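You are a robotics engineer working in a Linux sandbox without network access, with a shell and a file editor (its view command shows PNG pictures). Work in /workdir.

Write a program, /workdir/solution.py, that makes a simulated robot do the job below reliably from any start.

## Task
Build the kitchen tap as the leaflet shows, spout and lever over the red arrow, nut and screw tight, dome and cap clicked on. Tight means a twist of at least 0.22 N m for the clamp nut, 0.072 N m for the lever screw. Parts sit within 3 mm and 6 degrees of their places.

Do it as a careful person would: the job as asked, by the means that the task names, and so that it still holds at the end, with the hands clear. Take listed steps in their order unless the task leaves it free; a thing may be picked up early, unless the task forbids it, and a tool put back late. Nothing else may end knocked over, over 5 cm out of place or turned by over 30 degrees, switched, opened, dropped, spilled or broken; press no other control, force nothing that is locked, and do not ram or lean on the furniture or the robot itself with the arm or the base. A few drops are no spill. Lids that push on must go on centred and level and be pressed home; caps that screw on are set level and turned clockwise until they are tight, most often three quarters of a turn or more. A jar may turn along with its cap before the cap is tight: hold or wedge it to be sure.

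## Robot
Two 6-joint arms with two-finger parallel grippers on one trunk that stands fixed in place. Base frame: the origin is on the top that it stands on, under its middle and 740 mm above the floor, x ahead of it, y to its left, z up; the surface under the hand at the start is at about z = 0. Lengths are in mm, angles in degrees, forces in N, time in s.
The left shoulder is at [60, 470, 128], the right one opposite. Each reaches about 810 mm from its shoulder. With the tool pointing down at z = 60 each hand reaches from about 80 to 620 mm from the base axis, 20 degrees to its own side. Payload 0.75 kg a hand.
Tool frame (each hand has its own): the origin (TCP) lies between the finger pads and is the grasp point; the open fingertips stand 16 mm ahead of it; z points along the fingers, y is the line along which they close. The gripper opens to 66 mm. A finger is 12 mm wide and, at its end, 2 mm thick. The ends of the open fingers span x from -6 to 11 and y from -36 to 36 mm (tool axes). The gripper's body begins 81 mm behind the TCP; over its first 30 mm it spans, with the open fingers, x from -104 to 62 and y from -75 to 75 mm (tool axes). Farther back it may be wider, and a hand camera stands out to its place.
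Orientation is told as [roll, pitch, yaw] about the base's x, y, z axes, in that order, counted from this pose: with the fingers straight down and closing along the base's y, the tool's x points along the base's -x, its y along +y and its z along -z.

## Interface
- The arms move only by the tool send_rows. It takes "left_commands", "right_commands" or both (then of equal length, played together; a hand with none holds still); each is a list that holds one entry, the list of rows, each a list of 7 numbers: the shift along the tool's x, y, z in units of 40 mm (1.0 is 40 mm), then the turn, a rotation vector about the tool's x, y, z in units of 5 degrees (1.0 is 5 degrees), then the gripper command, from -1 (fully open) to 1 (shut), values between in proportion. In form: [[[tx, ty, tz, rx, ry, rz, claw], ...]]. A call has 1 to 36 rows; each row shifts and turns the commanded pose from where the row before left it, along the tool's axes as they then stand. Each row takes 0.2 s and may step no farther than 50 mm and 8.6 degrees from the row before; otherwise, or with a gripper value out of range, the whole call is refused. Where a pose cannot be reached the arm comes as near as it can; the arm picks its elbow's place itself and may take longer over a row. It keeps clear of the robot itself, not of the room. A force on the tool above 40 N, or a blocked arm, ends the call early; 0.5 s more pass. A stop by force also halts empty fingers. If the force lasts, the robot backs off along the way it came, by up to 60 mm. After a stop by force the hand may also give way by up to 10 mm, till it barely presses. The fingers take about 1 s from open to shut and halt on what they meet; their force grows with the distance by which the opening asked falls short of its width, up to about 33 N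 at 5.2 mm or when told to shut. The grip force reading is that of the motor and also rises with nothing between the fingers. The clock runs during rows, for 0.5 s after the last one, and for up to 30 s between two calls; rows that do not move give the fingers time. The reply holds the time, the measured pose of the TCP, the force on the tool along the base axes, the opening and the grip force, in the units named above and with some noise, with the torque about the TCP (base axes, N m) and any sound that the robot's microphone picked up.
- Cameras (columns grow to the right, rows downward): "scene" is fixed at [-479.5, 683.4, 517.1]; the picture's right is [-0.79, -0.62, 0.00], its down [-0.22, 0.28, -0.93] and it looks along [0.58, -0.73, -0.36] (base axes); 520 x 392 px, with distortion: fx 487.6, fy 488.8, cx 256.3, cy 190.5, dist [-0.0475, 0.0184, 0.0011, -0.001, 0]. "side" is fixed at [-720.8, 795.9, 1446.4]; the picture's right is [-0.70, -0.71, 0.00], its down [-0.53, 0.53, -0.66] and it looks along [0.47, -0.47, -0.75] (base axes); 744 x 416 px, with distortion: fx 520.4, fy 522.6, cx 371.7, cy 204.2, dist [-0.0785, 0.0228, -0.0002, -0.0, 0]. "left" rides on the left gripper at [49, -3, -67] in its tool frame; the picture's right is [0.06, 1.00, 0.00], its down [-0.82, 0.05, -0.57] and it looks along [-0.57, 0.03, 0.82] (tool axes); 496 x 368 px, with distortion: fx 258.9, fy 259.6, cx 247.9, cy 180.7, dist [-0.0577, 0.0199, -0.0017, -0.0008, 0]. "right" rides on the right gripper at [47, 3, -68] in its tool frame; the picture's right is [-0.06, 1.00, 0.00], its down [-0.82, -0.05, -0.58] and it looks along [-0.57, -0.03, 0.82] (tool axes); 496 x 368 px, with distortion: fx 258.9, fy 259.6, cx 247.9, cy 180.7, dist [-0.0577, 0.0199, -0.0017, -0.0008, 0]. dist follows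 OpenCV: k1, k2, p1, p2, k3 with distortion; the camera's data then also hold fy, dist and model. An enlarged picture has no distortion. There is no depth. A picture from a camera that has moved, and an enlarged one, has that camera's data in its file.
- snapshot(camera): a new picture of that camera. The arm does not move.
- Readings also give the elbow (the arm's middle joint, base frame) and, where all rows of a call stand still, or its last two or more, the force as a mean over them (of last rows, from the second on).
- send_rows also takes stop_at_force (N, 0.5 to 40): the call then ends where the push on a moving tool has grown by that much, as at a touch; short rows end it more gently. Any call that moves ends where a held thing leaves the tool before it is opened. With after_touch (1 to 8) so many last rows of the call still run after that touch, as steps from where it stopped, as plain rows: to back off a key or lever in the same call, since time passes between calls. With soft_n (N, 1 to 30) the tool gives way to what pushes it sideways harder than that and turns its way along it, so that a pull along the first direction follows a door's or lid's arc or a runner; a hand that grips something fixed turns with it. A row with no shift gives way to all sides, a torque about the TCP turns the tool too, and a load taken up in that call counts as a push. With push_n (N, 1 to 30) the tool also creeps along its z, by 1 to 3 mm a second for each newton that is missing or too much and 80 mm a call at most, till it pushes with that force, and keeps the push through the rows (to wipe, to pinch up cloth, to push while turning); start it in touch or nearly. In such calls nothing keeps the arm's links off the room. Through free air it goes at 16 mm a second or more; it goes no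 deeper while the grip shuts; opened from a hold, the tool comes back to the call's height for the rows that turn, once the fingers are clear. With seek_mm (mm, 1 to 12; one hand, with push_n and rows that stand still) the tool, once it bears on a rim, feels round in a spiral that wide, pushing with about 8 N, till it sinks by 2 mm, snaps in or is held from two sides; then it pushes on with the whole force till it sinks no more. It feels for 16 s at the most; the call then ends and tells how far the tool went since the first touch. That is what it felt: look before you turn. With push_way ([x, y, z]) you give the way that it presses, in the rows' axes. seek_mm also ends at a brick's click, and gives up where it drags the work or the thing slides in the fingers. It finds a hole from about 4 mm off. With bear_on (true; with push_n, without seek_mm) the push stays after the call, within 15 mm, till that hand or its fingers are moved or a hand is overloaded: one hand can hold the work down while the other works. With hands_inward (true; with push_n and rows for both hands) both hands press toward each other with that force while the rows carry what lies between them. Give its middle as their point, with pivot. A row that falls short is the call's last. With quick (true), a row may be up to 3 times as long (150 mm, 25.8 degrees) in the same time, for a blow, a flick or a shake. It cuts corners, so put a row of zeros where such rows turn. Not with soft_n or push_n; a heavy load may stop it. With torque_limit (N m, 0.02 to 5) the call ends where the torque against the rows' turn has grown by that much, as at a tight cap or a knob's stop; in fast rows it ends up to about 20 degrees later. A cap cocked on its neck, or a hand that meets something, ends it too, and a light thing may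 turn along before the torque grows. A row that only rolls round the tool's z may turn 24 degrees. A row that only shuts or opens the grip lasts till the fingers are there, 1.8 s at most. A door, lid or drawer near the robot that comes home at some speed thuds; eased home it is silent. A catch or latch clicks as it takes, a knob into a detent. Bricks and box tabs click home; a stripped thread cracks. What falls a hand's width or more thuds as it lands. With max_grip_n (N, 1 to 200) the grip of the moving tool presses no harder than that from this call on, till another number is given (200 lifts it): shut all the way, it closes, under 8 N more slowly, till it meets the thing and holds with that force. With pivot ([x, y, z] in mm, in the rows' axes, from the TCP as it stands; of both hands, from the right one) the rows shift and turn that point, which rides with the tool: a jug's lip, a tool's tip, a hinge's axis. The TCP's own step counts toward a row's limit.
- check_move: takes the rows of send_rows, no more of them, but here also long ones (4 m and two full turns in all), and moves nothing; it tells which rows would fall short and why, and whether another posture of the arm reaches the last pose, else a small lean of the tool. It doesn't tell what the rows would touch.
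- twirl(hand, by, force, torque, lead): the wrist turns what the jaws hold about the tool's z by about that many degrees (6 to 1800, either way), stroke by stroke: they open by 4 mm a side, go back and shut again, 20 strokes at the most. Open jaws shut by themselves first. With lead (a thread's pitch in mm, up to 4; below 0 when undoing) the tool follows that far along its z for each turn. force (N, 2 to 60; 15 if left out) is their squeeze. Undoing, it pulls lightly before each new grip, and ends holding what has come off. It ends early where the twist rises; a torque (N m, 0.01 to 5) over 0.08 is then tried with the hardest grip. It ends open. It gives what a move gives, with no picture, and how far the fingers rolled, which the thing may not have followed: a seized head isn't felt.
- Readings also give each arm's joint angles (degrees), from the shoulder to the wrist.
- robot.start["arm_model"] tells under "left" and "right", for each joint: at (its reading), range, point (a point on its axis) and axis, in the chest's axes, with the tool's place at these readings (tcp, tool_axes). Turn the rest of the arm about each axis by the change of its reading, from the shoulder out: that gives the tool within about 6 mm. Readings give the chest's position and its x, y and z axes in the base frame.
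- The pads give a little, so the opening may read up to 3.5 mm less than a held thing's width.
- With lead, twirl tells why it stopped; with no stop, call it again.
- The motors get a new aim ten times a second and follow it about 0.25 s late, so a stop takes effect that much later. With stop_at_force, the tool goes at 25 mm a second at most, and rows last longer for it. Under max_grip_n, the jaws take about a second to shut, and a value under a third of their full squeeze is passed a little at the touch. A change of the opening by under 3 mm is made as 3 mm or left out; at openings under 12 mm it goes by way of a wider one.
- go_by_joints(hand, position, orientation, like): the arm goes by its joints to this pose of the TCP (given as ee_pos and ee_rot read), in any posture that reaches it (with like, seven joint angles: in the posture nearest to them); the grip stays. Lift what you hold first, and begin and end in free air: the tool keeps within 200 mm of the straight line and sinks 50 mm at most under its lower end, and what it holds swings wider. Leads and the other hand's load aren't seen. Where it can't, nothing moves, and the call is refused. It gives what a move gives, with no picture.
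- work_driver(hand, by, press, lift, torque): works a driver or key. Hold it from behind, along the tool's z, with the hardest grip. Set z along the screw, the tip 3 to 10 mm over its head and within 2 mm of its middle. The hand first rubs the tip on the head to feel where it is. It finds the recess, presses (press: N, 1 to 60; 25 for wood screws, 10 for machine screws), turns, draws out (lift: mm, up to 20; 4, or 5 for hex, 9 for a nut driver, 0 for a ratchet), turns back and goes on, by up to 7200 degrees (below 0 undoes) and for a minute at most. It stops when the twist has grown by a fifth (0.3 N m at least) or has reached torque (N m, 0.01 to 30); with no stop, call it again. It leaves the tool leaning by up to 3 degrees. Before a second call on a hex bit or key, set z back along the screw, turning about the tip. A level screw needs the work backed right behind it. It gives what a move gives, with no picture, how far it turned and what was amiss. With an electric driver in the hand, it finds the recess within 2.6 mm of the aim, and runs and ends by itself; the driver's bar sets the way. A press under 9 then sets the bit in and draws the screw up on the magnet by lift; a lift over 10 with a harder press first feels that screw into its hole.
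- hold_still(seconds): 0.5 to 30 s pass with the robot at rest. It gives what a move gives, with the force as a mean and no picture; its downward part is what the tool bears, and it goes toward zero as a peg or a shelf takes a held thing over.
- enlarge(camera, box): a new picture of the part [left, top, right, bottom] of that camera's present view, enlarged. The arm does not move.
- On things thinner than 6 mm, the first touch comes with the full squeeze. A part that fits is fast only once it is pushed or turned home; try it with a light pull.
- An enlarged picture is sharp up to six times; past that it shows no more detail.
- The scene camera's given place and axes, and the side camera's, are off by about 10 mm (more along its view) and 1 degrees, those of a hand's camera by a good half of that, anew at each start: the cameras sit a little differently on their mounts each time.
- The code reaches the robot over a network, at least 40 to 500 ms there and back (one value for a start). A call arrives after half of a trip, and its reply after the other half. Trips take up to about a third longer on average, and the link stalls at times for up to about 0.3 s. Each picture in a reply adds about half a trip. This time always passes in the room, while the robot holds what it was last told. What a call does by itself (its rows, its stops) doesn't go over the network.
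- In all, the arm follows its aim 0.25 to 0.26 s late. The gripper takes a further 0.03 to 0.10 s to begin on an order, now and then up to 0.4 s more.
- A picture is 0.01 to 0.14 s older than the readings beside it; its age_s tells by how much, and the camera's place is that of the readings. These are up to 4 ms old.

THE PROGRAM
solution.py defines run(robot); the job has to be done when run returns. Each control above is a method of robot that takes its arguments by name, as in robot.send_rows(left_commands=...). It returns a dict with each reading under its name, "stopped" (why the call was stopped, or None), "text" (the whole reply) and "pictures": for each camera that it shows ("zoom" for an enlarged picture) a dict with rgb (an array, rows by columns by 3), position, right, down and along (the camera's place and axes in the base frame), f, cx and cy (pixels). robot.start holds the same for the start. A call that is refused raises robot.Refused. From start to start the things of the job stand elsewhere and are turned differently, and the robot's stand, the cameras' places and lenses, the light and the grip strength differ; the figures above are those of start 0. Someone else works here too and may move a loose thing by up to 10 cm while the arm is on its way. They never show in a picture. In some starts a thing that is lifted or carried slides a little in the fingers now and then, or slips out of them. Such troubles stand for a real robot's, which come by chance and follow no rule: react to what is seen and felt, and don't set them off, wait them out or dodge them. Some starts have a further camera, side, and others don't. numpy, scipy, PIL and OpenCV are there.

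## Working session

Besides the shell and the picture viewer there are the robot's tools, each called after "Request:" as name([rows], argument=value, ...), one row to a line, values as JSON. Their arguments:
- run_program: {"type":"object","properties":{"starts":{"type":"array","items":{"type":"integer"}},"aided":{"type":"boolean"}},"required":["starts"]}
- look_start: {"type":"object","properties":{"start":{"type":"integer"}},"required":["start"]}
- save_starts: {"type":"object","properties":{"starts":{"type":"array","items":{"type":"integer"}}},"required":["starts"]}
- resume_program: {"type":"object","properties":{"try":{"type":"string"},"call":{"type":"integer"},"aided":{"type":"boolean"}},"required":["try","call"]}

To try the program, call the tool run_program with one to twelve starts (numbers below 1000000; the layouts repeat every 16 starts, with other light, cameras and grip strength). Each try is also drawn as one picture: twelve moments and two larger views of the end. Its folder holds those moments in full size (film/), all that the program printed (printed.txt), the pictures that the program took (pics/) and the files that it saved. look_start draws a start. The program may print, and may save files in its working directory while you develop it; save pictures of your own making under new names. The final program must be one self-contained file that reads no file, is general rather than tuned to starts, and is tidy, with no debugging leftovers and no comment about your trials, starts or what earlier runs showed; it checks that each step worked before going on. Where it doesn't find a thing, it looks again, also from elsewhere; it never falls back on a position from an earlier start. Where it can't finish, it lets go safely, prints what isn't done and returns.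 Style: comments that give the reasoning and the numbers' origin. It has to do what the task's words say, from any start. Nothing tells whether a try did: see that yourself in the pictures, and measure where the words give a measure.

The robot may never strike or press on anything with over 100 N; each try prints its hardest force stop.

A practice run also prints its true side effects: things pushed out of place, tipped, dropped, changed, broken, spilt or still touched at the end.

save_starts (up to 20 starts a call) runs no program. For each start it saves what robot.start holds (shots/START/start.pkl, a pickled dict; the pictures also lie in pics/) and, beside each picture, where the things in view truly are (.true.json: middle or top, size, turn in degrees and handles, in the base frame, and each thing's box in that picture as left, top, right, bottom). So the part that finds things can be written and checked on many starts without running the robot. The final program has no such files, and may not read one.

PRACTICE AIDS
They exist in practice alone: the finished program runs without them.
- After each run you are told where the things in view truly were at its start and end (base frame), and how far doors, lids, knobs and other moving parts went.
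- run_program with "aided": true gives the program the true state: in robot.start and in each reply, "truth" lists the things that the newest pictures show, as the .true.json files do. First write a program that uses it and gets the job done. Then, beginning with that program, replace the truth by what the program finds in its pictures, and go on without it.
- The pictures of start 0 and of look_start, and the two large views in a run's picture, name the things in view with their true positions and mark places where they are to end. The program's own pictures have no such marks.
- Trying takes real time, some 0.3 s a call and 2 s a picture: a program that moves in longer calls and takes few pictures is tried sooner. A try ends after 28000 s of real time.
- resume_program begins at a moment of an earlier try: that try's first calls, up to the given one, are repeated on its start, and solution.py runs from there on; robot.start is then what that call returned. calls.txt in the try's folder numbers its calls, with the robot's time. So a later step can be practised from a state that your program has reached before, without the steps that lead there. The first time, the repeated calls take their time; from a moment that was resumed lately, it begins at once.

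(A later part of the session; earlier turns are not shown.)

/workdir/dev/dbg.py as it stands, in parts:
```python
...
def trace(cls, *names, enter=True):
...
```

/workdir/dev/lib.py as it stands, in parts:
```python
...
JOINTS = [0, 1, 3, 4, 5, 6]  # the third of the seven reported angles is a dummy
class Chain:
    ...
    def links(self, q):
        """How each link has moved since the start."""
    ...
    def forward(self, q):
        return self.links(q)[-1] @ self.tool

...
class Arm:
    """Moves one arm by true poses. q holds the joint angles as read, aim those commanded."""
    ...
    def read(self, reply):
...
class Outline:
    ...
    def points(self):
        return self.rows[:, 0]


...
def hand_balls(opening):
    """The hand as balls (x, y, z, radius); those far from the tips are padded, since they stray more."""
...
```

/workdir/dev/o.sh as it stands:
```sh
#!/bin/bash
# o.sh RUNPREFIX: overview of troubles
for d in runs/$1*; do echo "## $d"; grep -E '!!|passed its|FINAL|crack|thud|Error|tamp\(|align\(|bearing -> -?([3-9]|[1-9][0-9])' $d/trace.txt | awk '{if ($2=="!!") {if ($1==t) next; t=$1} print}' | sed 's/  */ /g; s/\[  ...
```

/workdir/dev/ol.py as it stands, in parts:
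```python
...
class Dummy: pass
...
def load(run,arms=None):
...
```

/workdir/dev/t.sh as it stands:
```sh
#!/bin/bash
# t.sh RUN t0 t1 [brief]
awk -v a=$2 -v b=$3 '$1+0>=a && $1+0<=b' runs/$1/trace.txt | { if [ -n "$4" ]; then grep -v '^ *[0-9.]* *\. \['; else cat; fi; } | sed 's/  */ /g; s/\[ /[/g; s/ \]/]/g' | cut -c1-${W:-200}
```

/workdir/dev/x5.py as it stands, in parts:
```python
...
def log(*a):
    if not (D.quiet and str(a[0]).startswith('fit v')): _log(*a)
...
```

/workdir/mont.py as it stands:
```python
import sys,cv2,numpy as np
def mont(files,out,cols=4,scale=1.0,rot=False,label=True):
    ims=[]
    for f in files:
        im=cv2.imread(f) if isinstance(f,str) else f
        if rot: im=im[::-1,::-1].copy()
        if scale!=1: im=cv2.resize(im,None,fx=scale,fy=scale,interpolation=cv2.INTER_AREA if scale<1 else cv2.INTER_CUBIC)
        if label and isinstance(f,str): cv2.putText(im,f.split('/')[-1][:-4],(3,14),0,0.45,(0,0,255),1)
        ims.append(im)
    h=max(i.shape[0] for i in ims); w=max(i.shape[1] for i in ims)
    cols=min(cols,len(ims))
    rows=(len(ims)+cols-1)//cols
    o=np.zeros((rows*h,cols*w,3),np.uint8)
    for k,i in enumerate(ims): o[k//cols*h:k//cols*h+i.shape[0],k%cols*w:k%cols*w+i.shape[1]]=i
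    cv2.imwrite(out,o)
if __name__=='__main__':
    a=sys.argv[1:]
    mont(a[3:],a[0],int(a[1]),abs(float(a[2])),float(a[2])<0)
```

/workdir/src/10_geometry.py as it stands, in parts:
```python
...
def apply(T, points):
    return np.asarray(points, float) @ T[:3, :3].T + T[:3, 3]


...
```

Request:
run_program(starts=[120,121,122,123,124,125,126,127,128,129], aided=true)

```text
start 120: the program ran to its end; ended at 318 s after 204 calls; force stops 0; side effects: none; picture: runs/038_start120/film.png
truly, at the start (base frame, mm): base ring middle [185.0, 371.0, 5.0], turned -116.0 degrees; tap spout middle [333.0, 209.0, 28.0], turned 90.0 degrees; slip ring middle [215.0, 270.0, 15.0], turned -90.0 degrees; tap cartridge middle [161.0, 48.0, 33.0], turned 1.0 degrees; tap lever middle [263.0, -418.0, 7.0], turned 121.0 degrees; clamp nut middle [282.0, -297.0, 7.0], turned -177.0 degrees; dome cover middle [118.0, -219.0, 12.0], turned -14.0 degrees; lever screw middle [276.0, -121.0, 3.0], turned -121.0 degrees; lever cap middle [222.0, -132.0, 5.0], turned 86.0 degrees; cross screwdriver middle [409.0, -235.0, 106.0], turned 92.0 degrees; leaflet middle [577.0, 125.0, 133.0], turned -81.0 degrees
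truly, at the end (base frame, mm): base ring middle [185.0, 371.0, 5.0], turned -116.0 degrees; tap spout middle [333.0, 209.0, 28.0], turned 90.0 degrees; slip ring middle [215.0, 270.0, 15.0], turned -90.0 degrees; tap cartridge middle [161.0, 48.0, 33.0], turned 1.0 degrees; tap lever middle [263.0, -418.0, 7.0], turned 121.0 degrees; clamp nut middle [282.0, -297.0, 7.0], turned -177.0 degrees; dome cover middle [118.0, -219.0, 12.0], turned -14.0 degrees; lever screw middle [276.0, -121.0, 3.0], turned -121.0 degrees; lever cap middle [222.0, -132.0, 5.0], turned 86.0 degrees; cross screwdriver middle [409.0, -235.0, 106.0], turned 92.0 degrees
Not done: the left arm was stopped on its way: out of reach; the base ring is not fitted; the spout is not fitted; the slip ring is not fitted; the cartridge is not fitted; the clamp nut is not fitted; the dome is not fitted; the lever is not fitted; the screw is not fitted; the cap is not fitted

start 121: the program ran to its end; ended at 1552 s after 1071 calls; force stops 0; side effects: none; picture: runs/038_start121/film.png
truly, at the start (base frame, mm): base ring middle [292.0, 344.0, 5.0], turned -173.0 degrees; tap spout middle [343.0, 175.0, 28.0], turned 99.0 degrees; slip ring middle [210.0, 318.0, 15.0], turned -96.0 degrees; tap cartridge middle [132.0, 116.0, 33.0], turned 13.0 degrees; tap lever middle [260.0, -262.0, 7.0], turned 161.0 degrees; clamp nut middle [175.0, -65.0, 7.0], turned -102.0 degrees; dome cover middle [155.0, -220.0, 12.0], turned 180.0 degrees; lever screw middle [113.0, 9.0, 3.0], turned -95.0 degrees; lever cap middle [493.0, -64.0, 5.0], turned -9.0 degrees; cross screwdriver middle [409.0, -184.0, 106.0], turned 92.0 degrees; leaflet middle [550.0, 300.0, 133.0], turned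 -81.0 degrees
truly, at the end (base frame, mm): base ring middle [280.0, 60.0, 55.0], turned 37.0 degrees; tap spout middle [279.0, 143.0, 101.0], turned -89.0 degrees; slip ring middle [281.0, 60.0, 110.0], turned -52.0 degrees; tap cartridge middle [280.0, 58.0, 124.0], turned -89.0 degrees; tap lever middle [279.0, 94.0, 153.0], turned -89.0 degrees; clamp nut middle [280.0, 60.0, 122.0], turned 17.0 degrees; dome cover middle [280.0, 60.0, 124.0], turned -149.0 degrees; lever screw middle [280.0, 60.0, 157.0], turned -138.0 degrees; lever cap middle [280.0, 60.0, 167.0], turned 24.0 degrees; cross screwdriver middle [409.0, -184.0, 106.0], turned 92.0 degrees; leaflet middle [550.0, 300.0, 133.0], turned -81.0 degrees
The tap is built.

start 122: the program ran to its end; ended at 1824 s after 1228 calls; force stops 0; side effects: none; picture: runs/038_start122/film.png
truly, at the start (base frame, mm): base ring middle [82.0, 176.0, 5.0], turned -64.0 degrees; tap spout middle [417.0, 38.0, 28.0], turned 97.0 degrees; slip ring middle [215.0, 270.0, 15.0], turned -90.0 degrees; tap cartridge middle [302.0, -216.0, 33.0], turned 23.0 degrees; tap lever middle [49.0, -270.0, 7.0], turned -100.0 degrees; clamp nut middle [72.0, -114.0, 7.0], turned 96.0 degrees; dome cover middle [503.0, -299.0, 12.0], turned -162.0 degrees; lever screw middle [306.0, -267.0, 3.0], turned -47.0 degrees; lever cap middle [357.0, -112.0, 5.0], turned -165.0 degrees; cross screwdriver middle [409.0, -235.0, 106.0], turned 92.0 degrees; leaflet middle [606.0, 30.0, 133.0], turned -93.0 degrees
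truly, at the end (base frame, mm): base ring middle [280.0, 10.0, 55.0], turned 158.0 degrees; tap spout middle [280.0, 94.0, 101.0], turned -90.0 degrees; slip ring middle [280.0, 11.0, 109.0], turned 105.0 degrees; tap cartridge middle [280.0, 9.0, 124.0], turned -91.0 degrees; tap lever middle [281.0, 44.0, 153.0], turned -91.0 degrees; clamp nut middle [280.0, 10.0, 122.0], turned -133.0 degrees; dome cover middle [280.0, 10.0, 124.0], turned -53.0 degrees; lever screw middle [280.0, 10.0, 157.0], turned -144.0 degrees; lever cap middle [281.0, 11.0, 167.0], turned 76.0 degrees; cross screwdriver middle [409.0, -235.0, 106.0], turned 92.0 degrees
The tap is built.

start 123: the program ran to its end; ended at 1318 s after 1000 calls; force stops 0; side effects: none; picture: runs/038_start123/film.png
truly, at the start (base frame, mm): base ring middle [137.0, 196.0, 5.0], turned 18.0 degrees; tap spout middle [280.0, 373.0, 43.0], turned -114.0 degrees; slip ring middle [165.0, 320.0, 15.0], turned -90.0 degrees; tap cartridge middle [328.0, 216.0, 33.0], turned -160.0 degrees; tap lever middle [94.0, -293.0, 7.0], turned 159.0 degrees; clamp nut middle [341.0, 22.0, 7.0], turned 124.0 degrees; dome cover middle [100.0, -11.0, 12.0], turned -22.0 degrees; lever screw middle [448.0, -108.0, 3.0], turned 2.0 degrees; lever cap middle [520.0, -71.0, 5.0], turned -133.0 degrees; cross screwdriver middle [359.0, -184.0, 106.0], turned 92.0 degrees; leaflet middle [531.0, 196.0, 133.0], turned -84.0 degrees
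truly, at the end (base frame, mm): base ring middle [230.0, 60.0, 55.0], turned -134.0 degrees; tap spout middle [228.0, 144.0, 101.0], turned -89.0 degrees; slip ring middle [230.0, 61.0, 109.0], turned -60.0 degrees; tap cartridge middle [230.0, 59.0, 124.0], turned -91.0 degrees; tap lever middle [230.0, 94.0, 153.0], turned -91.0 degrees; clamp nut middle [230.0, 60.0, 122.0], turned 47.0 degrees; dome cover middle [230.0, 60.0, 124.0], turned -47.0 degrees; lever screw middle [230.0, 60.0, 157.0], turned -37.0 degrees; lever cap middle [230.0, 61.0, 167.0], turned -131.0 degrees; cross screwdriver middle [359.0, -184.0, 106.0], turned 92.0 degrees; leaflet middle [531.0, 196.0, 133.0], turned -84.0 degrees
The tap is built.

start 124: the program ran to its end; ended at 3623 s after 2115 calls; force stops 0; side effects: none; picture: runs/038_start124/film.png
truly, at the start (base frame, mm): base ring middle [155.0, 192.0, 5.0], turned 0.0 degrees; tap spout middle [340.0, 263.0, 43.0], turned -90.0 degrees; slip ring middle [215.0, 270.0, 15.0], turned -90.0 degrees; tap cartridge middle [426.0, 117.0, 33.0], turned 22.0 degrees; tap lever middle [397.0, -16.0, 7.0], turned 29.0 degrees; clamp nut middle [366.0, -356.0, 7.0], turned -152.0 degrees; dome cover middle [217.0, -118.0, 12.0], turned 3.0 degrees; lever screw middle [195.0, -7.0, 3.0], turned 70.0 degrees; lever cap middle [345.0, -255.0, 5.0], turned -147.0 degrees; cross screwdriver middle [409.0, -234.0, 106.0], turned 92.0 degrees; leaflet middle [596.0, 130.0, 133.0], turned -83.0 degrees
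truly, at the end (base frame, mm): base ring middle [280.0, 10.0, 55.0], turned -90.0 degrees; tap spout middle [276.0, 93.0, 102.0], turned -88.0 degrees; slip ring middle [280.0, 10.0, 109.0], turned -45.0 degrees; tap cartridge middle [280.0, 9.0, 124.0], turned -91.0 degrees; tap lever middle [281.0, 44.0, 153.0], turned -91.0 degrees; clamp nut middle [280.0, 10.0, 122.0], turned -12.0 degrees; dome cover middle [280.0, 10.0, 124.0], turned 30.0 degrees; lever cap middle [280.0, 10.0, 167.0], turned 140.0 degrees; cross screwdriver middle [409.0, -234.0, 106.0], turned 92.0 degrees
The tap is built.

start 125: the program ran to its end; ended at 1861 s after 1375 calls; force stops 0; side effects: none; picture: runs/038_start125/film.png
truly, at the start (base frame, mm): base ring middle [297.0, 251.0, 5.0], turned 124.0 degrees; tap spout middle [400.0, 134.0, 28.0], turned 97.0 degrees; slip ring middle [215.0, 270.0, 15.0], turned -90.0 degrees; tap cartridge middle [483.0, -234.0, 33.0], turned 167.0 degrees; tap lever middle [298.0, -121.0, 9.0], turned 133.0 degrees; clamp nut middle [513.0, -104.0, 7.0], turned -47.0 degrees; dome cover middle [168.0, -186.0, 12.0], turned 150.0 degrees; lever cap middle [224.0, -369.0, 5.0], turned -132.0 degrees; cross screwdriver middle [409.0, -234.0, 106.0], turned 92.0 degrees; leaflet middle [580.0, 179.0, 133.0], turned -97.0 degrees
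truly, at the end (base frame, mm): base ring middle [280.0, 9.0, 55.0], turned -106.0 degrees; tap spout middle [280.0, 94.0, 101.0], turned -90.0 degrees; slip ring middle [279.0, 10.0, 109.0], turned 136.0 degrees; tap cartridge middle [280.0, 9.0, 124.0], turned -93.0 degrees; tap lever middle [282.0, 44.0, 153.0], turned -93.0 degrees; clamp nut middle [280.0, 10.0, 122.0], turned 17.0 degrees; dome cover middle [280.0, 10.0, 124.0], turned 45.0 degrees; lever cap middle [280.0, 10.0, 167.0], turned -115.0 degrees; cross screwdriver middle [409.0, -234.0, 106.0], turned 92.0 degrees; leaflet middle [580.0, 179.0, 133.0], turned -97.0 degrees
The tap is built.

start 126: the program ran to its end; ended at 1441 s after 1129 calls; force stops 0; side effects: none; picture: runs/038_start126/film.png
truly, at the start (base frame, mm): base ring middle [154.0, 236.0, 5.0], turned -32.0 degrees; tap spout middle [400.0, 182.0, 28.0], turned 83.0 degrees; slip ring middle [215.0, 270.0, 15.0], turned -90.0 degrees; tap cartridge middle [166.0, -90.0, 33.0], turned 78.0 degrees; tap lever middle [317.0, -387.0, 7.0], turned 74.0 degrees; clamp nut middle [360.0, 25.0, 7.0], turned -128.0 degrees; dome cover middle [246.0, -144.0, 12.0], turned -114.0 degrees; lever screw middle [469.0, -14.0, 3.0], turned 173.0 degrees; lever cap middle [402.0, -53.0, 5.0], turned -5.0 degrees; cross screwdriver middle [409.0, -235.0, 106.0], turned 92.0 degrees; leaflet middle [604.0, 62.0, 133.0], turned -93.0 degrees
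truly, at the end (base frame, mm): base ring middle [280.0, 10.0, 55.0], turned -137.0 degrees; tap spout middle [281.0, 94.0, 101.0], turned -91.0 degrees; slip ring middle [280.0, 11.0, 109.0], turned -52.0 degrees; tap cartridge middle [280.0, 9.0, 124.0], turned -91.0 degrees; tap lever middle [281.0, 44.0, 153.0], turned -91.0 degrees; clamp nut middle [280.0, 10.0, 122.0], turned -102.0 degrees; dome cover middle [280.0, 10.0, 124.0], turned -147.0 degrees; lever screw middle [280.0, 10.0, 157.0], turned -154.0 degrees; lever cap middle [281.0, 11.0, 167.0], turned 73.0 degrees; cross screwdriver middle [409.0, -235.0, 106.0], turned 92.0 degrees
The tap is built.

start 127: the program ran to its end; ended at 2041 s after 1451 calls; force stops 0; side effects: none; picture: runs/038_start127/film.png
truly, at the start (base frame, mm): base ring middle [379.0, 204.0, 5.0], turned 154.0 degrees; tap spout middle [63.0, 210.0, 28.0], turned -124.0 degrees; slip ring middle [215.0, 270.0, 15.0], turned -90.0 degrees; tap cartridge middle [476.0, -57.0, 33.0], turned 79.0 degrees; tap lever middle [452.0, -377.0, 7.0], turned 178.0 degrees; clamp nut middle [377.0, -58.0, 7.0], turned -143.0 degrees; dome cover middle [184.0, -150.0, 12.0], turned -42.0 degrees; lever screw middle [345.0, -210.0, 3.0], turned -63.0 degrees; lever cap middle [218.0, -428.0, 5.0], turned -45.0 degrees; cross screwdriver middle [409.0, -235.0, 106.0], turned 92.0 degrees; leaflet middle [611.0, 25.0, 133.0], turned -90.0 degrees
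truly, at the end (base frame, mm): base ring middle [281.0, 10.0, 55.0], turned -27.0 degrees; tap spout middle [281.0, 94.0, 101.0], turned -90.0 degrees; slip ring middle [280.0, 11.0, 109.0], turned -35.0 degrees; tap cartridge middle [280.0, 9.0, 124.0], turned -91.0 degrees; tap lever middle [281.0, 44.0, 153.0], turned -91.0 degrees; clamp nut middle [280.0, 10.0, 122.0], turned -102.0 degrees; dome cover middle [280.0, 10.0, 124.0], turned 91.0 degrees; lever screw middle [280.0, 10.0, 157.0], turned 145.0 degrees; lever cap middle [280.0, 11.0, 167.0], turned 1.0 degrees; cross screwdriver middle [409.0, -235.0, 106.0], turned 92.0 degrees
The tap is built.

start 128: the program ran to its end; ended at 1895 s after 1248 calls; force stops 0; side effects: none; picture: runs/038_start128/film.png
truly, at the start (base frame, mm): base ring middle [141.0, 1.0, 5.0], turned -170.0 degrees; tap spout middle [290.0, 313.0, 43.0], turned -90.0 degrees; slip ring middle [165.0, 322.0, 15.0], turned -89.0 degrees; tap cartridge middle [228.0, -172.0, 33.0], turned -131.0 degrees; tap lever middle [315.0, -24.0, 7.0], turned -67.0 degrees; clamp nut middle [339.0, 98.0, 7.0], turned 77.0 degrees; dome cover middle [39.0, -275.0, 12.0], turned 120.0 degrees; lever cap middle [241.0, -255.0, 5.0], turned 145.0 degrees; cross screwdriver middle [359.0, -185.0, 106.0], turned 92.0 degrees; leaflet middle [508.0, 69.0, 133.0], turned -84.0 degrees
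truly, at the end (base frame, mm): base ring middle [230.0, 60.0, 55.0], turned 99.0 degrees; tap spout middle [230.0, 144.0, 101.0], turned -90.0 degrees; slip ring middle [230.0, 60.0, 109.0], turned -59.0 degrees; tap cartridge middle [230.0, 58.0, 124.0], turned -90.0 degrees; tap lever middle [229.0, 94.0, 153.0], turned -90.0 degrees; clamp nut middle [230.0, 60.0, 122.0], turned 18.0 degrees; dome cover middle [230.0, 60.0, 124.0], turned 1.0 degrees; lever cap middle [229.0, 60.0, 167.0], turned 161.0 degrees; cross screwdriver middle [359.0, -185.0, 106.0], turned 92.0 degrees
The tap is built.

start 129: the program ran to its end; ended at 1906 s after 1442 calls; force stops 0; side effects: none; picture: runs/038_start129/film.png
truly, at the start (base frame, mm): base ring middle [449.0, 60.0, 5.0], turned -21.0 degrees; tap spout middle [414.0, 252.0, 28.0], turned 42.0 degrees; slip ring middle [265.0, 320.0, 15.0], turned -90.0 degrees; tap cartridge middle [244.0, -265.0, 33.0], turned 59.0 degrees; tap lever middle [430.0, -74.0, 7.0], turned 36.0 degrees; clamp nut middle [355.0, -299.0, 7.0], turned -101.0 degrees; dome cover middle [86.0, -201.0, 12.0], turned 132.0 degrees; lever screw middle [198.0, -181.0, 3.0], turned -96.0 degrees; lever cap middle [319.0, -86.0, 5.0], turned -43.0 degrees; cross screwdriver middle [459.0, -184.0, 106.0], turned 92.0 degrees; leaflet middle [651.0, 108.0, 133.0], turned -91.0 degrees
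truly, at the end (base frame, mm): base ring middle [330.0, 60.0, 55.0], turned -109.0 degrees; tap spout middle [330.0, 144.0, 101.0], turned -90.0 degrees; slip ring middle [330.0, 61.0, 109.0], turned 13.0 degrees; tap cartridge middle [330.0, 59.0, 124.0], turned -92.0 degrees; tap lever middle [330.0, 94.0, 153.0], turned -92.0 degrees; clamp nut middle [330.0, 60.0, 122.0], turned -103.0 degrees; dome cover middle [330.0, 60.0, 124.0], turned 30.0 degrees; lever cap middle [329.0, 61.0, 167.0], turned -81.0 degrees; cross screwdriver middle [459.0, -184.0, 106.0], turned 92.0 degrees
The tap is built.
```

```bash
cd /workdir && W=170 dev/o.sh 038
```

```text
## runs/038_start120
 236.2 !! take the left arm was stopped on its way: out of reach
 241.6 !! take the left arm was stopped on its way: out of reach
 247.6 !! take the left arm was stopped on its way: out of reach
 258.9 !! take the left hand met something on its way down
 266.2 !! take the left hand met something on its way down
 275.5 !! take the left hand met something on its way down
 283.6 !! take the left arm was stopped on its way: out of reach
 292.6 !! take the left hand met something on its way down
 300.9 !! take the left arm was stopped on its way: out of reach
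 308.6 !! take the left arm was stopped on its way: out of reach
 317.7 FINAL {} ['the left arm was stopped on its way: out of reach']
## runs/038_start121
1552.0 FINAL {'clamp nut': 0.321, 'screw': 0.109} []
## runs/038_start122
1790.8 bearing -> -3.97
1824.2 FINAL {'clamp nut': 0.449, 'screw': 0.103} []
## runs/038_start123
1318.4 FINAL {'clamp nut': 0.397, 'screw': 0.098} []
## runs/038_start124
 293.0 !! take the base ring is not between the fingers
 377.9 !! relook the spout has turned
 448.9 bearing -> 9.00
1688.0 !! set_down the right arm was stopped on its way: stopped in row 29 (right hand): the held thing left the tool; 
2054.0 !! relook the cap is not where it was
2094.5 !! relook the cap is not where it was
3102.3 !! relook the cap has turned
3119.8 !! relook the cap is not where it was
3587.1 bearing -> -3.50
3623.2 FINAL {'clamp nut': 0.343, 'screw': 0.095} []
## runs/038_start125
 931.3 !! set_down the right arm was stopped on its way: stopped in row 1 (right hand): the held thing left the tool; 
 941.6 !! bring the lever lies where neither hand can take it
1861.1 FINAL {'clamp nut': 0.342, 'screw': 0.103} []
## runs/038_start126
1409.5 bearing -> -6.86
1441.2 FINAL {'clamp nut': 0.385, 'screw': 0.095} []
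## runs/038_start127
1975.3 tamp(cap) #1412
2006.9 bearing -> -4.24
2040.6 FINAL {'clamp nut': 0.351, 'screw': 0.075} []
## runs/038_start128
1333.0 !! put_on the screw does not find its way on
1894.8 FINAL {'clamp nut': 0.339, 'screw': 0.106} []
## runs/038_start129
 387.5 bearing -> -3.00
1906.4 FINAL {'clamp nut': 0.372, 'screw': 0.112} []
```

```bash
cd /workdir && export OMP_NUM_THREADS=1; W=220 dev/t.sh 038_start120 225 320 | grep -v -E 'locate|recover|grip \[' | head -70; python3 - <<'E'
import pickle
L=pickle.load(open('runs/038_start120/log.pkl','rb'))
for k,e in enumerate(L):
    r=e[2]
    if r.get('clock',0)>228 and ('reach' in r.get('text','') or 'body' in r.get('text','')): print(k,r.get('clock'),r.get('left_joint angles'),[l for l in r['text'].split('\n') if 'reach' in l][0][:230])
E
```

```text
 226.3 add_stand(.,20) -> True
 231.0 add_stand(.,20) -> True
 231.0 ===== base ring ([185.0, 371.0, 5.0], 64.0, 0, [0.0, 10.0]) #156
 231.0 take(left,base ring,[1. 3.6 18.3] h-105.0 l180.0) #156
 236.2 >> send_rows left hand out of reach, approached as far as the arm can: row 10 (row 10: the arm would meet the robot's body; short by 8.0 mm and 1.0 degrees)
 236.2 !! take the left arm was stopped on its way: out of reach
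 240.5 ===== base ring ([185.0, 371.0, 5.0], 64.0, 0, [0.0, 10.0]) #160
 240.5 take(left,base ring,[1. 3.6 18.3] h-105.0 l180.0) #160
 241.6 >> send_rows left hand out of reach, approached as far as the arm can: row 2 (row 2: the arm would meet the robot's body; short by 9.0 mm and 0.0 degrees)
 241.6 !! take the left arm was stopped on its way: out of reach
 245.9 ===== base ring ([185.0, 371.0, 5.0], 64.0, 0, [0.0, 10.0]) #164
 245.9 take(left,base ring,[1.8 3.2 18.3] h-120.0 l180.0) #164
 247.6 >> send_rows left hand out of reach, approached as far as the arm can: row 5 (row 5: the arm would meet the robot's body; short by 16.0 mm and 0.0 degrees)
 247.6 !! take the left arm was stopped on its way: out of reach
 251.9 ===== base ring ([185.0, 371.0, 5.0], 64.0, 0, [0.0, 10.0]) #168
 251.9 take(left,base ring,[-0. -3.7 18.3] h90.0 l180.0) #168
 256.8 relook(left,base ring) #169
 256.8 BEST v103 base ring Fit([182. 370.6 0.5] h12.4 l0.2 s0.97 n147) mark [182.1 370.5 10.5] true ([185.0, 371.0, 5.0], 64.0, 0, [0.0, 10.0]) [('base', 0.97)]
 258.9 >> send_rows left hand out of reach, approached as far as the arm can: row 6 (row 6: the arm would meet the robot's body; short by 4.0 mm and 0.0 degrees)
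 258.9 . [-1.1 0.5 -30.] [0.7 0.4 0.1] got [-0.8 -0.9 -17.7] at [182.6 369. 35.] F [-0. 2. 4.] M [0.11 0.2 0.05] w 66.1
 258.9 !! take the left hand met something on its way down
 263.1 ===== base ring ([185.0, 371.0, 5.0], 64.0, 0, [0.0, 10.0]) #174
 263.1 take(left,base ring,[-0. -3.7 18.3] h90.0 l180.0) #174
 264.3 relook(left,base ring) #175
 264.3 BEST v104 base ring Fit([181.8 370.8 -0.1] h8.8 l0.4 s0.97 n147) mark [181.8 370.8 9.9] true ([185.0, 371.0, 5.0], 64.0, 0, [0.0, 10.0]) [('base', 0.97)]
 266.2 >> send_rows left hand out of reach, approached as far as the arm can: row 5 (row 5: the arm would meet the robot's body; short by 4.0 mm and 0.0 degrees)
 266.2 . [-2. 0.3 -28.9] [0.4 0.5 0.2] got [-1.1 0. -13.8] at [183.2 370.5 36.9] F [1. -0. 4.] M [0.1 0.17 0.] w 66.1
 266.2 !! take the left hand met something on its way down
 270.5 ===== base ring ([185.0, 371.0, 5.0], 64.0, 0, [0.0, 10.0]) #180
 270.5 take(left,base ring,[3.7 0. 18.3] h180.0 l180.0) #180
 273.8 relook(left,base ring) #181
 273.8 BEST v105 base ring Fit([182. 370.5 0.3] h7.3 l0.2 s0.94 n143) mark [182. 370.4 10.3] true ([185.0, 371.0, 5.0], 64.0, 0, [0.0, 10.0]) [('base', 0.94)]
 275.5 >> send_rows left hand out of reach, approached as far as the arm can: row 4 (row 4: the arm would meet the robot's body; short by 4.0 mm and 0.0 degrees)
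 275.5 . [0.3 1.1 -28.2] [0.1 0. 0.2] got [0.5 0.5 -8.6] at [182.2 369.6 41.6] F [-0. -0. 5.] M [0.08 0.17 0.01] w 66.1
 275.5 !! take the left hand met something on its way down
 279.8 ===== base ring ([185.0, 371.0, 5.0], 64.0, 0, [0.0, 10.0]) #186
 279.8 take(left,base ring,[1. 3.6 18.3] h-105.0 l180.0) #186
 283.6 >> send_rows left hand out of reach, approached as far as the arm can: row 15 (row 15: the arm would meet the robot's body; short by 15.0 mm and 0.0 degrees)
 283.6 !! take the left arm was stopped on its way: out of reach
 287.9 ===== base ring ([185.0, 371.0, 5.0], 64.0, 0, [0.0, 10.0]) #190
 287.9 take(left,base ring,[3.7 0. 18.3] h180.0 l180.0) #190
 290.9 relook(left,base ring) #191
 290.9 BEST v106 base ring Fit([181.7 370.4 0.4] h7.4 l0.2 s0.94 n143) mark [181.7 370.4 10.4] true ([185.0, 371.0, 5.0], 64.0, 0, [0.0, 10.0]) [('base', 0.94)]
 292.6 >> send_rows left hand out of reach, approached as far as the arm can: row 4 (row 4: the arm would meet the robot's body; short by 3.0 mm and 0.0 degrees)
 292.6 . [-0.2 0.8 -28.3] [0.6 0.6 -0.5] got [1.5 -0.7 -9.9] at [183.5 368.7 40.6] F [-0. -1. 4.] M [0.13 0.13 0.] w 66.1
 292.6 !! take the left hand met something on its way down
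 297.1 ===== base ring ([185.0, 371.0, 5.0], 64.0, 0, [0.0, 10.0]) #196
 297.1 take(left,base ring,[-1. -3.6 18.3] h75.0 l180.0) #196
 300.9 >> send_rows left hand out of reach, approached as far as the arm can: row 15 (row 15: the arm would meet the robot's body; short by 3.0 mm and 7.0 degrees)
 300.9 !! take the left arm was stopped on its way: out of reach
 305.2 ===== base ring ([185.0, 371.0, 5.0], 64.0, 0, [0.0, 10.0]) #200
 305.2 take(left,base ring,[-3.6 -1. 18.3] h15.0 l180.0) #200
 308.6 >> send_rows left hand out of reach, approached as far as the arm can: row 13 (row 13: the arm would meet the robot's body; short by 12.0 mm and 0.0 degrees)
 308.6 !! take the left arm was stopped on its way: out of reach
 312.9 stand_back() #204
 317.7 FINAL [([333.0, 209.0, 28.0], -90.0, 14, [-39.0, 95.0]), ([263.0, -418.0, 7.0], -59.0, 6, [-7.0, 22.0]), ([276.0, -121.0, 3.0], 59.0, 80, [-4.0, 11.0]), ([222.0, -132.0, 5.0], -94.0, 0, [0.0, 11.0])] {} ['the left
 317.7 cpu 66
```

```bash
cd /workdir && export OMP_NUM_THREADS=1; cat > dev/t26.py <<'E'
from ol import *
import re
rb=Dummy(); rb.start=pickle.load(open('/workdir/shots/0/start.pkl','rb')); arms={s:Arm(rb,s) for s in('left','right')}
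def feats(a,q,w):
    T=a.chain.forward(q); links=a.chain.links(q); sh=a.chain.shoulder
    wr=apply(links[4],a.chain.points[4]); el=apply(links[2],a.chain.points[2])
    b=hand_balls(round(w)); c=apply(T,b[:,:3])
    up=np.linspace(sh,el,20); d1=(np.linalg.norm(c[:,None]-up,axis=2).min(1)-b[:,3]).min()
    col=np.linspace(sh*[1,1,0],sh,10); d2=(np.linalg.norm(c[:,None]-col,axis=2).min(1)-b[:,3]).min()
    return np.linalg.norm(wr-sh),d1,d2,math.hypot(*(T[:3,3]-sh)[:2])
for d in sorted(glob.glob('runs/0[1-3]*_start*')):
    if not os.path.exists(d+'/log.pkl') or not os.path.exists(d+'/trace.txt'): continue
    bad={(float(m[0]),m[1]) for m in re.findall(r"^ *([\d.]+) +>> send_rows (left|right) hand out of reach.*robot's body",open(d+'/trace.txt').read(),re.M)}
    try: L=pickle.load(open(d+'/log.pkl','rb'))
    except Exception: continue
    good=[]
    for e in L:
        r=e[2]
        if 'left_joint angles' not in r: continue
        for s in arms:
            q=np.array(r[s+'_joint angles'])[JOINTS]
            if (r['clock'],s) in bad: print('BAD ',d[5:],r['clock'],s,q.round(),np.round(feats(arms[s],q,r[s+'_width'])))
            elif q[2]>143: good.append((q[2],s,r['clock'],q.tolist(),r[s+'_width']))
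    if good:
        _,s,t,q,w=max(good); print('ok  ',d[5:],t,s,np.round(q),np.round(feats(arms[s],np.array(q),w)))
print(arms['left'].chain.low,arms['left'].chain.high)
E
python3 dev/t26.py 2>&1 | cut -c1-140
```

```text
ok   011_start16 254.7 left [ 56. -23. 148.   1.  53. -45.] [221. 124. 124. 188.]
ok   014_start16 240.2 left [ 55. -18. 151.   0.  47. -28.] [210. 123. 120. 184.]
ok   015_start16 237.2 left [ 55. -18. 151.   0.  48. -28.] [209. 121. 119. 183.]
ok   015_start19 551.2 right [ 63. -10. 144.   1.  45.  80.] [243. 141. 141. 225.]
ok   017_start16 245.6 left [ 55. -18. 151.   0.  47. -29.] [209. 122. 120. 183.]
ok   018_start16 240.2 left [ 55. -18. 151.   0.  47. -29.] [208. 122. 119. 184.]
ok   019_start16 271.3 left [ 55. -18. 151.   0.  47. -29.] [208. 122. 120. 184.]
ok   019_start19 627.7 right [ 64.  -9. 144.   1.  45.  80.] [243. 141. 141. 224.]
ok   019_start22 707.4 right [ 80. -22. 156.  -7.  50.  -4.] [185.  84.  81. 147.]
ok   022_start16 289.6 left [ 55. -18. 151.   0.  47. -28.] [208. 122. 119. 184.]
ok   022_start19 730.7 right [ 64. -10. 144.   1.  45.  80.] [242. 141. 141. 225.]
ok   023_start19 767.8 right [ 63.  -9. 144.   1.  45.  80.] [243. 142. 142. 226.]
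ok   023_start36 770.8 right [ 91. -10. 144.   2.  44.  86.] [241. 141. 141. 228.]
ok   023_start41 273.2 left [ 43. -13. 146.   6.  46. -52.] [234. 152. 152. 216.]
ok   023_start42 845.9 right [ 93. -15. 150.   3.  52.  14.] [214. 112. 110. 171.]
ok   024_start48 435.5 left [ 55. -18. 151.   0.  47. -60.] [207. 110. 110. 182.]
ok   024_start51 802.7 right [ 65.  -9. 144.   1.  44. -42.] [243. 168. 165. 228.]
ok   024_start54 983.1 right [ 79. -22. 156.  -6.  50.  -4.] [184.  84.  81. 147.]
BAD  024_start56 231.9 left [  42.  -31.  150.   -1.   59. -125.] [212.  96.  97. 165.]
BAD  024_start56 237.2 left [  41.  -36.  150.   -1.   62. -125.] [212.  90.  90. 159.]
ok   024_start56 254.6 left [ 40. -21. 156.  -2.  44.  -5.] [185.  96.  91. 165.]
ok   024_start59 917.3 right [ 81. -17. 151.   8.  46.  94.] [206. 102. 102. 184.]
ok   024_start63 1517.3 right [ 17. -21. 155.  -3.  45.  14.] [187.  98.  93. 166.]
ok   025_start52 673.8 right [ 92. -11. 145.   1.  44. 134.] [238. 118. 119. 225.]
ok   025_start57 403.8 left [ 43. -13. 146.   6.  46. -41.] [233. 155. 153. 216.]
ok   025_start58 880.8 right [ 93. -15. 150.   3.  51.  12.] [213. 111. 109. 170.]
ok   025_start69 2995.1 right [ 42. -13. 149.  -2.  45.  29.] [219. 136. 132. 196.]
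ok   025_start70 1031.3 right [ 80. -22. 156.  -7.  50.  -3.] [185.  84.  80. 147.]
ok   025_start85 1556.9 right [ 43. -13. 149.  -2.  46.   8.] [219. 127. 123. 194.]
ok   026_start0 119.9 left [  81.  -44.  148.  -24.   68. -101.] [224. 101. 101. 174.]
ok   026_start10 323.4 right [ 97. -25. 157.  -1.  43.  20.] [178.  97.  92. 168.]
ok   026_start13 263.6 right [ 30. -13. 149.   2.  46. -17.] [220. 129. 126. 193.]
ok   026_start4 224.8 right [ 92. -10. 144.   2.  43.   3.] [242. 157. 155. 231.]
ok   026_start9 123.4 left [  68.  -35.  144.  -20.   64. -100.] [245. 127. 127. 200.]
ok   027_start0 380.5 right [ 94. -16. 150.   1.  46. 128.] [213. 101. 101. 189.]
ok   027_start10 465.2 right [ 97. -25. 157.  -1.  42.  20.] [177.  97.  92. 168.]
ok   027_start12 2324.8 left [ 52.  -3. 146.  74.  17.  91.] [234. 151. 144. 331.]
ok   027_start13 294.8 right [ 30. -13. 149.   1.  46.  -6.] [220. 127. 123. 193.]
ok   027_start4 354.3 right [ 93. -10. 144.   2.  44. -59.] [241. 153. 153. 229.]
ok   027_start9 126.6 left [  68.  -35.  144.  -20.   64. -100.] [244. 126. 126. 199.]
BAD  033_start104 259.4 left [ 39. -30. 150.  -1.  58.  58.] [213.  96.  96. 167.]
BAD  033_start104 265.1 left [ 39. -33. 150.  -1.  60.  57.] [212.  92.  92. 164.]
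ok   033_start104 281.6 left [ 39. -21. 156.  -1.  44.  27.] [184. 104.  99. 165.]
ok   033_start105 379.5 left [ 44. -13. 146.   6.  46. -45.] [234. 157. 155. 216.]
ok   033_start107 434.5 left [ 54. -18. 150.   1.  48. -50.] [211. 121. 121. 183.]
ok   034_start111 1765.7 right [ 17. -21. 155.  -3.  44.  21.] [187. 101.  96. 167.]
ok   034_start112 439.4 left [ 55. -19. 151.   0.  47. -31.] [207. 122. 120. 183.]
ok   034_start115 778.7 right [ 63.  -9. 144.   1.  44.  66.] [242. 146. 146. 225.]
ok   034_start116 865.4 right [ 91. -11. 145.   2.  44. 120.] [239. 141. 143. 226.]
ok   034_start117 1686.7 right [ 42. -13. 149.  -2.  45.  14.] [219. 131. 127. 196.]
ok   034_start118 886.3 right [ 80. -22. 156.  -7.  50.  -3.] [185.  84.  80. 147.]
BAD  038_start120 236.2 left [ 40. -31. 150.  -0.  59. 121.] [213.  97.  97. 166.]
BAD  038_start120 241.6 left [ 38. -34. 150.  -1.  62. 119.] [214.  91.  91. 161.]
BAD  038_start120 247.6 left [ 38. -34. 149.  -1.  63. 104.] [219.  88.  88. 161.]
BAD  038_start120 258.9 left [ 41. -28. 153.  -1.  54. -43.] [200.  99.  98. 165.]
BAD  038_start120 266.2 left [ 40. -28. 152.  -1.  54. -44.] [201.  98.  97. 164.]
BAD  038_start120 275.5 left [ 39. -29. 152.  -1.  56.  45.] [205.  98.  98. 164.]
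BAD  038_start120 283.6 left [ 39. -34. 149.  -1.  62. 120.] [217.  92.  92. 161.]
BAD  038_start120 292.6 left [ 39. -29. 152.  -1.  55.  44.] [204.  99.  98. 165.]
BAD  038_start120 300.9 left [ 41. -31. 151.  -1.  58. -50.] [209.  94.  94. 164.]
BAD  038_start120 308.6 left [  41.  -33.  150.   -1.   62. -118.] [216.  92.  92. 161.]
ok   038_start120 260.9 left [ 41. -28. 153.  -1.  54. -43.] [200.  99.  98. 165.]
ok   038_start121 441.5 left [ 44. -13. 146.   6.  46. -60.] [233. 144. 144. 214.]
ok   038_start122 965.8 right [ 93. -15. 149.   3.  52.  13.] [216. 112. 111. 171.]
ok   038_start123 723.5 right [ 81. -17. 151.   7.  46.  95.] [208. 103. 103. 185.]
ok   038_start125 1775.2 right [ 29. -13. 149.   2.  46.   3.] [220. 127. 123. 193.]
ok   038_start127 1887.3 right [ 16. -21. 155.  -3.  45.  14.] [188.  99.  94. 167.]
ok   038_start128 534.5 left [ 55. -18. 151.   0.  47. -45.] [208. 123. 122. 183.]
[-175. -104.    2. -175. -105. -175.] [175.  70. 178. 175. 126. 175.]
```

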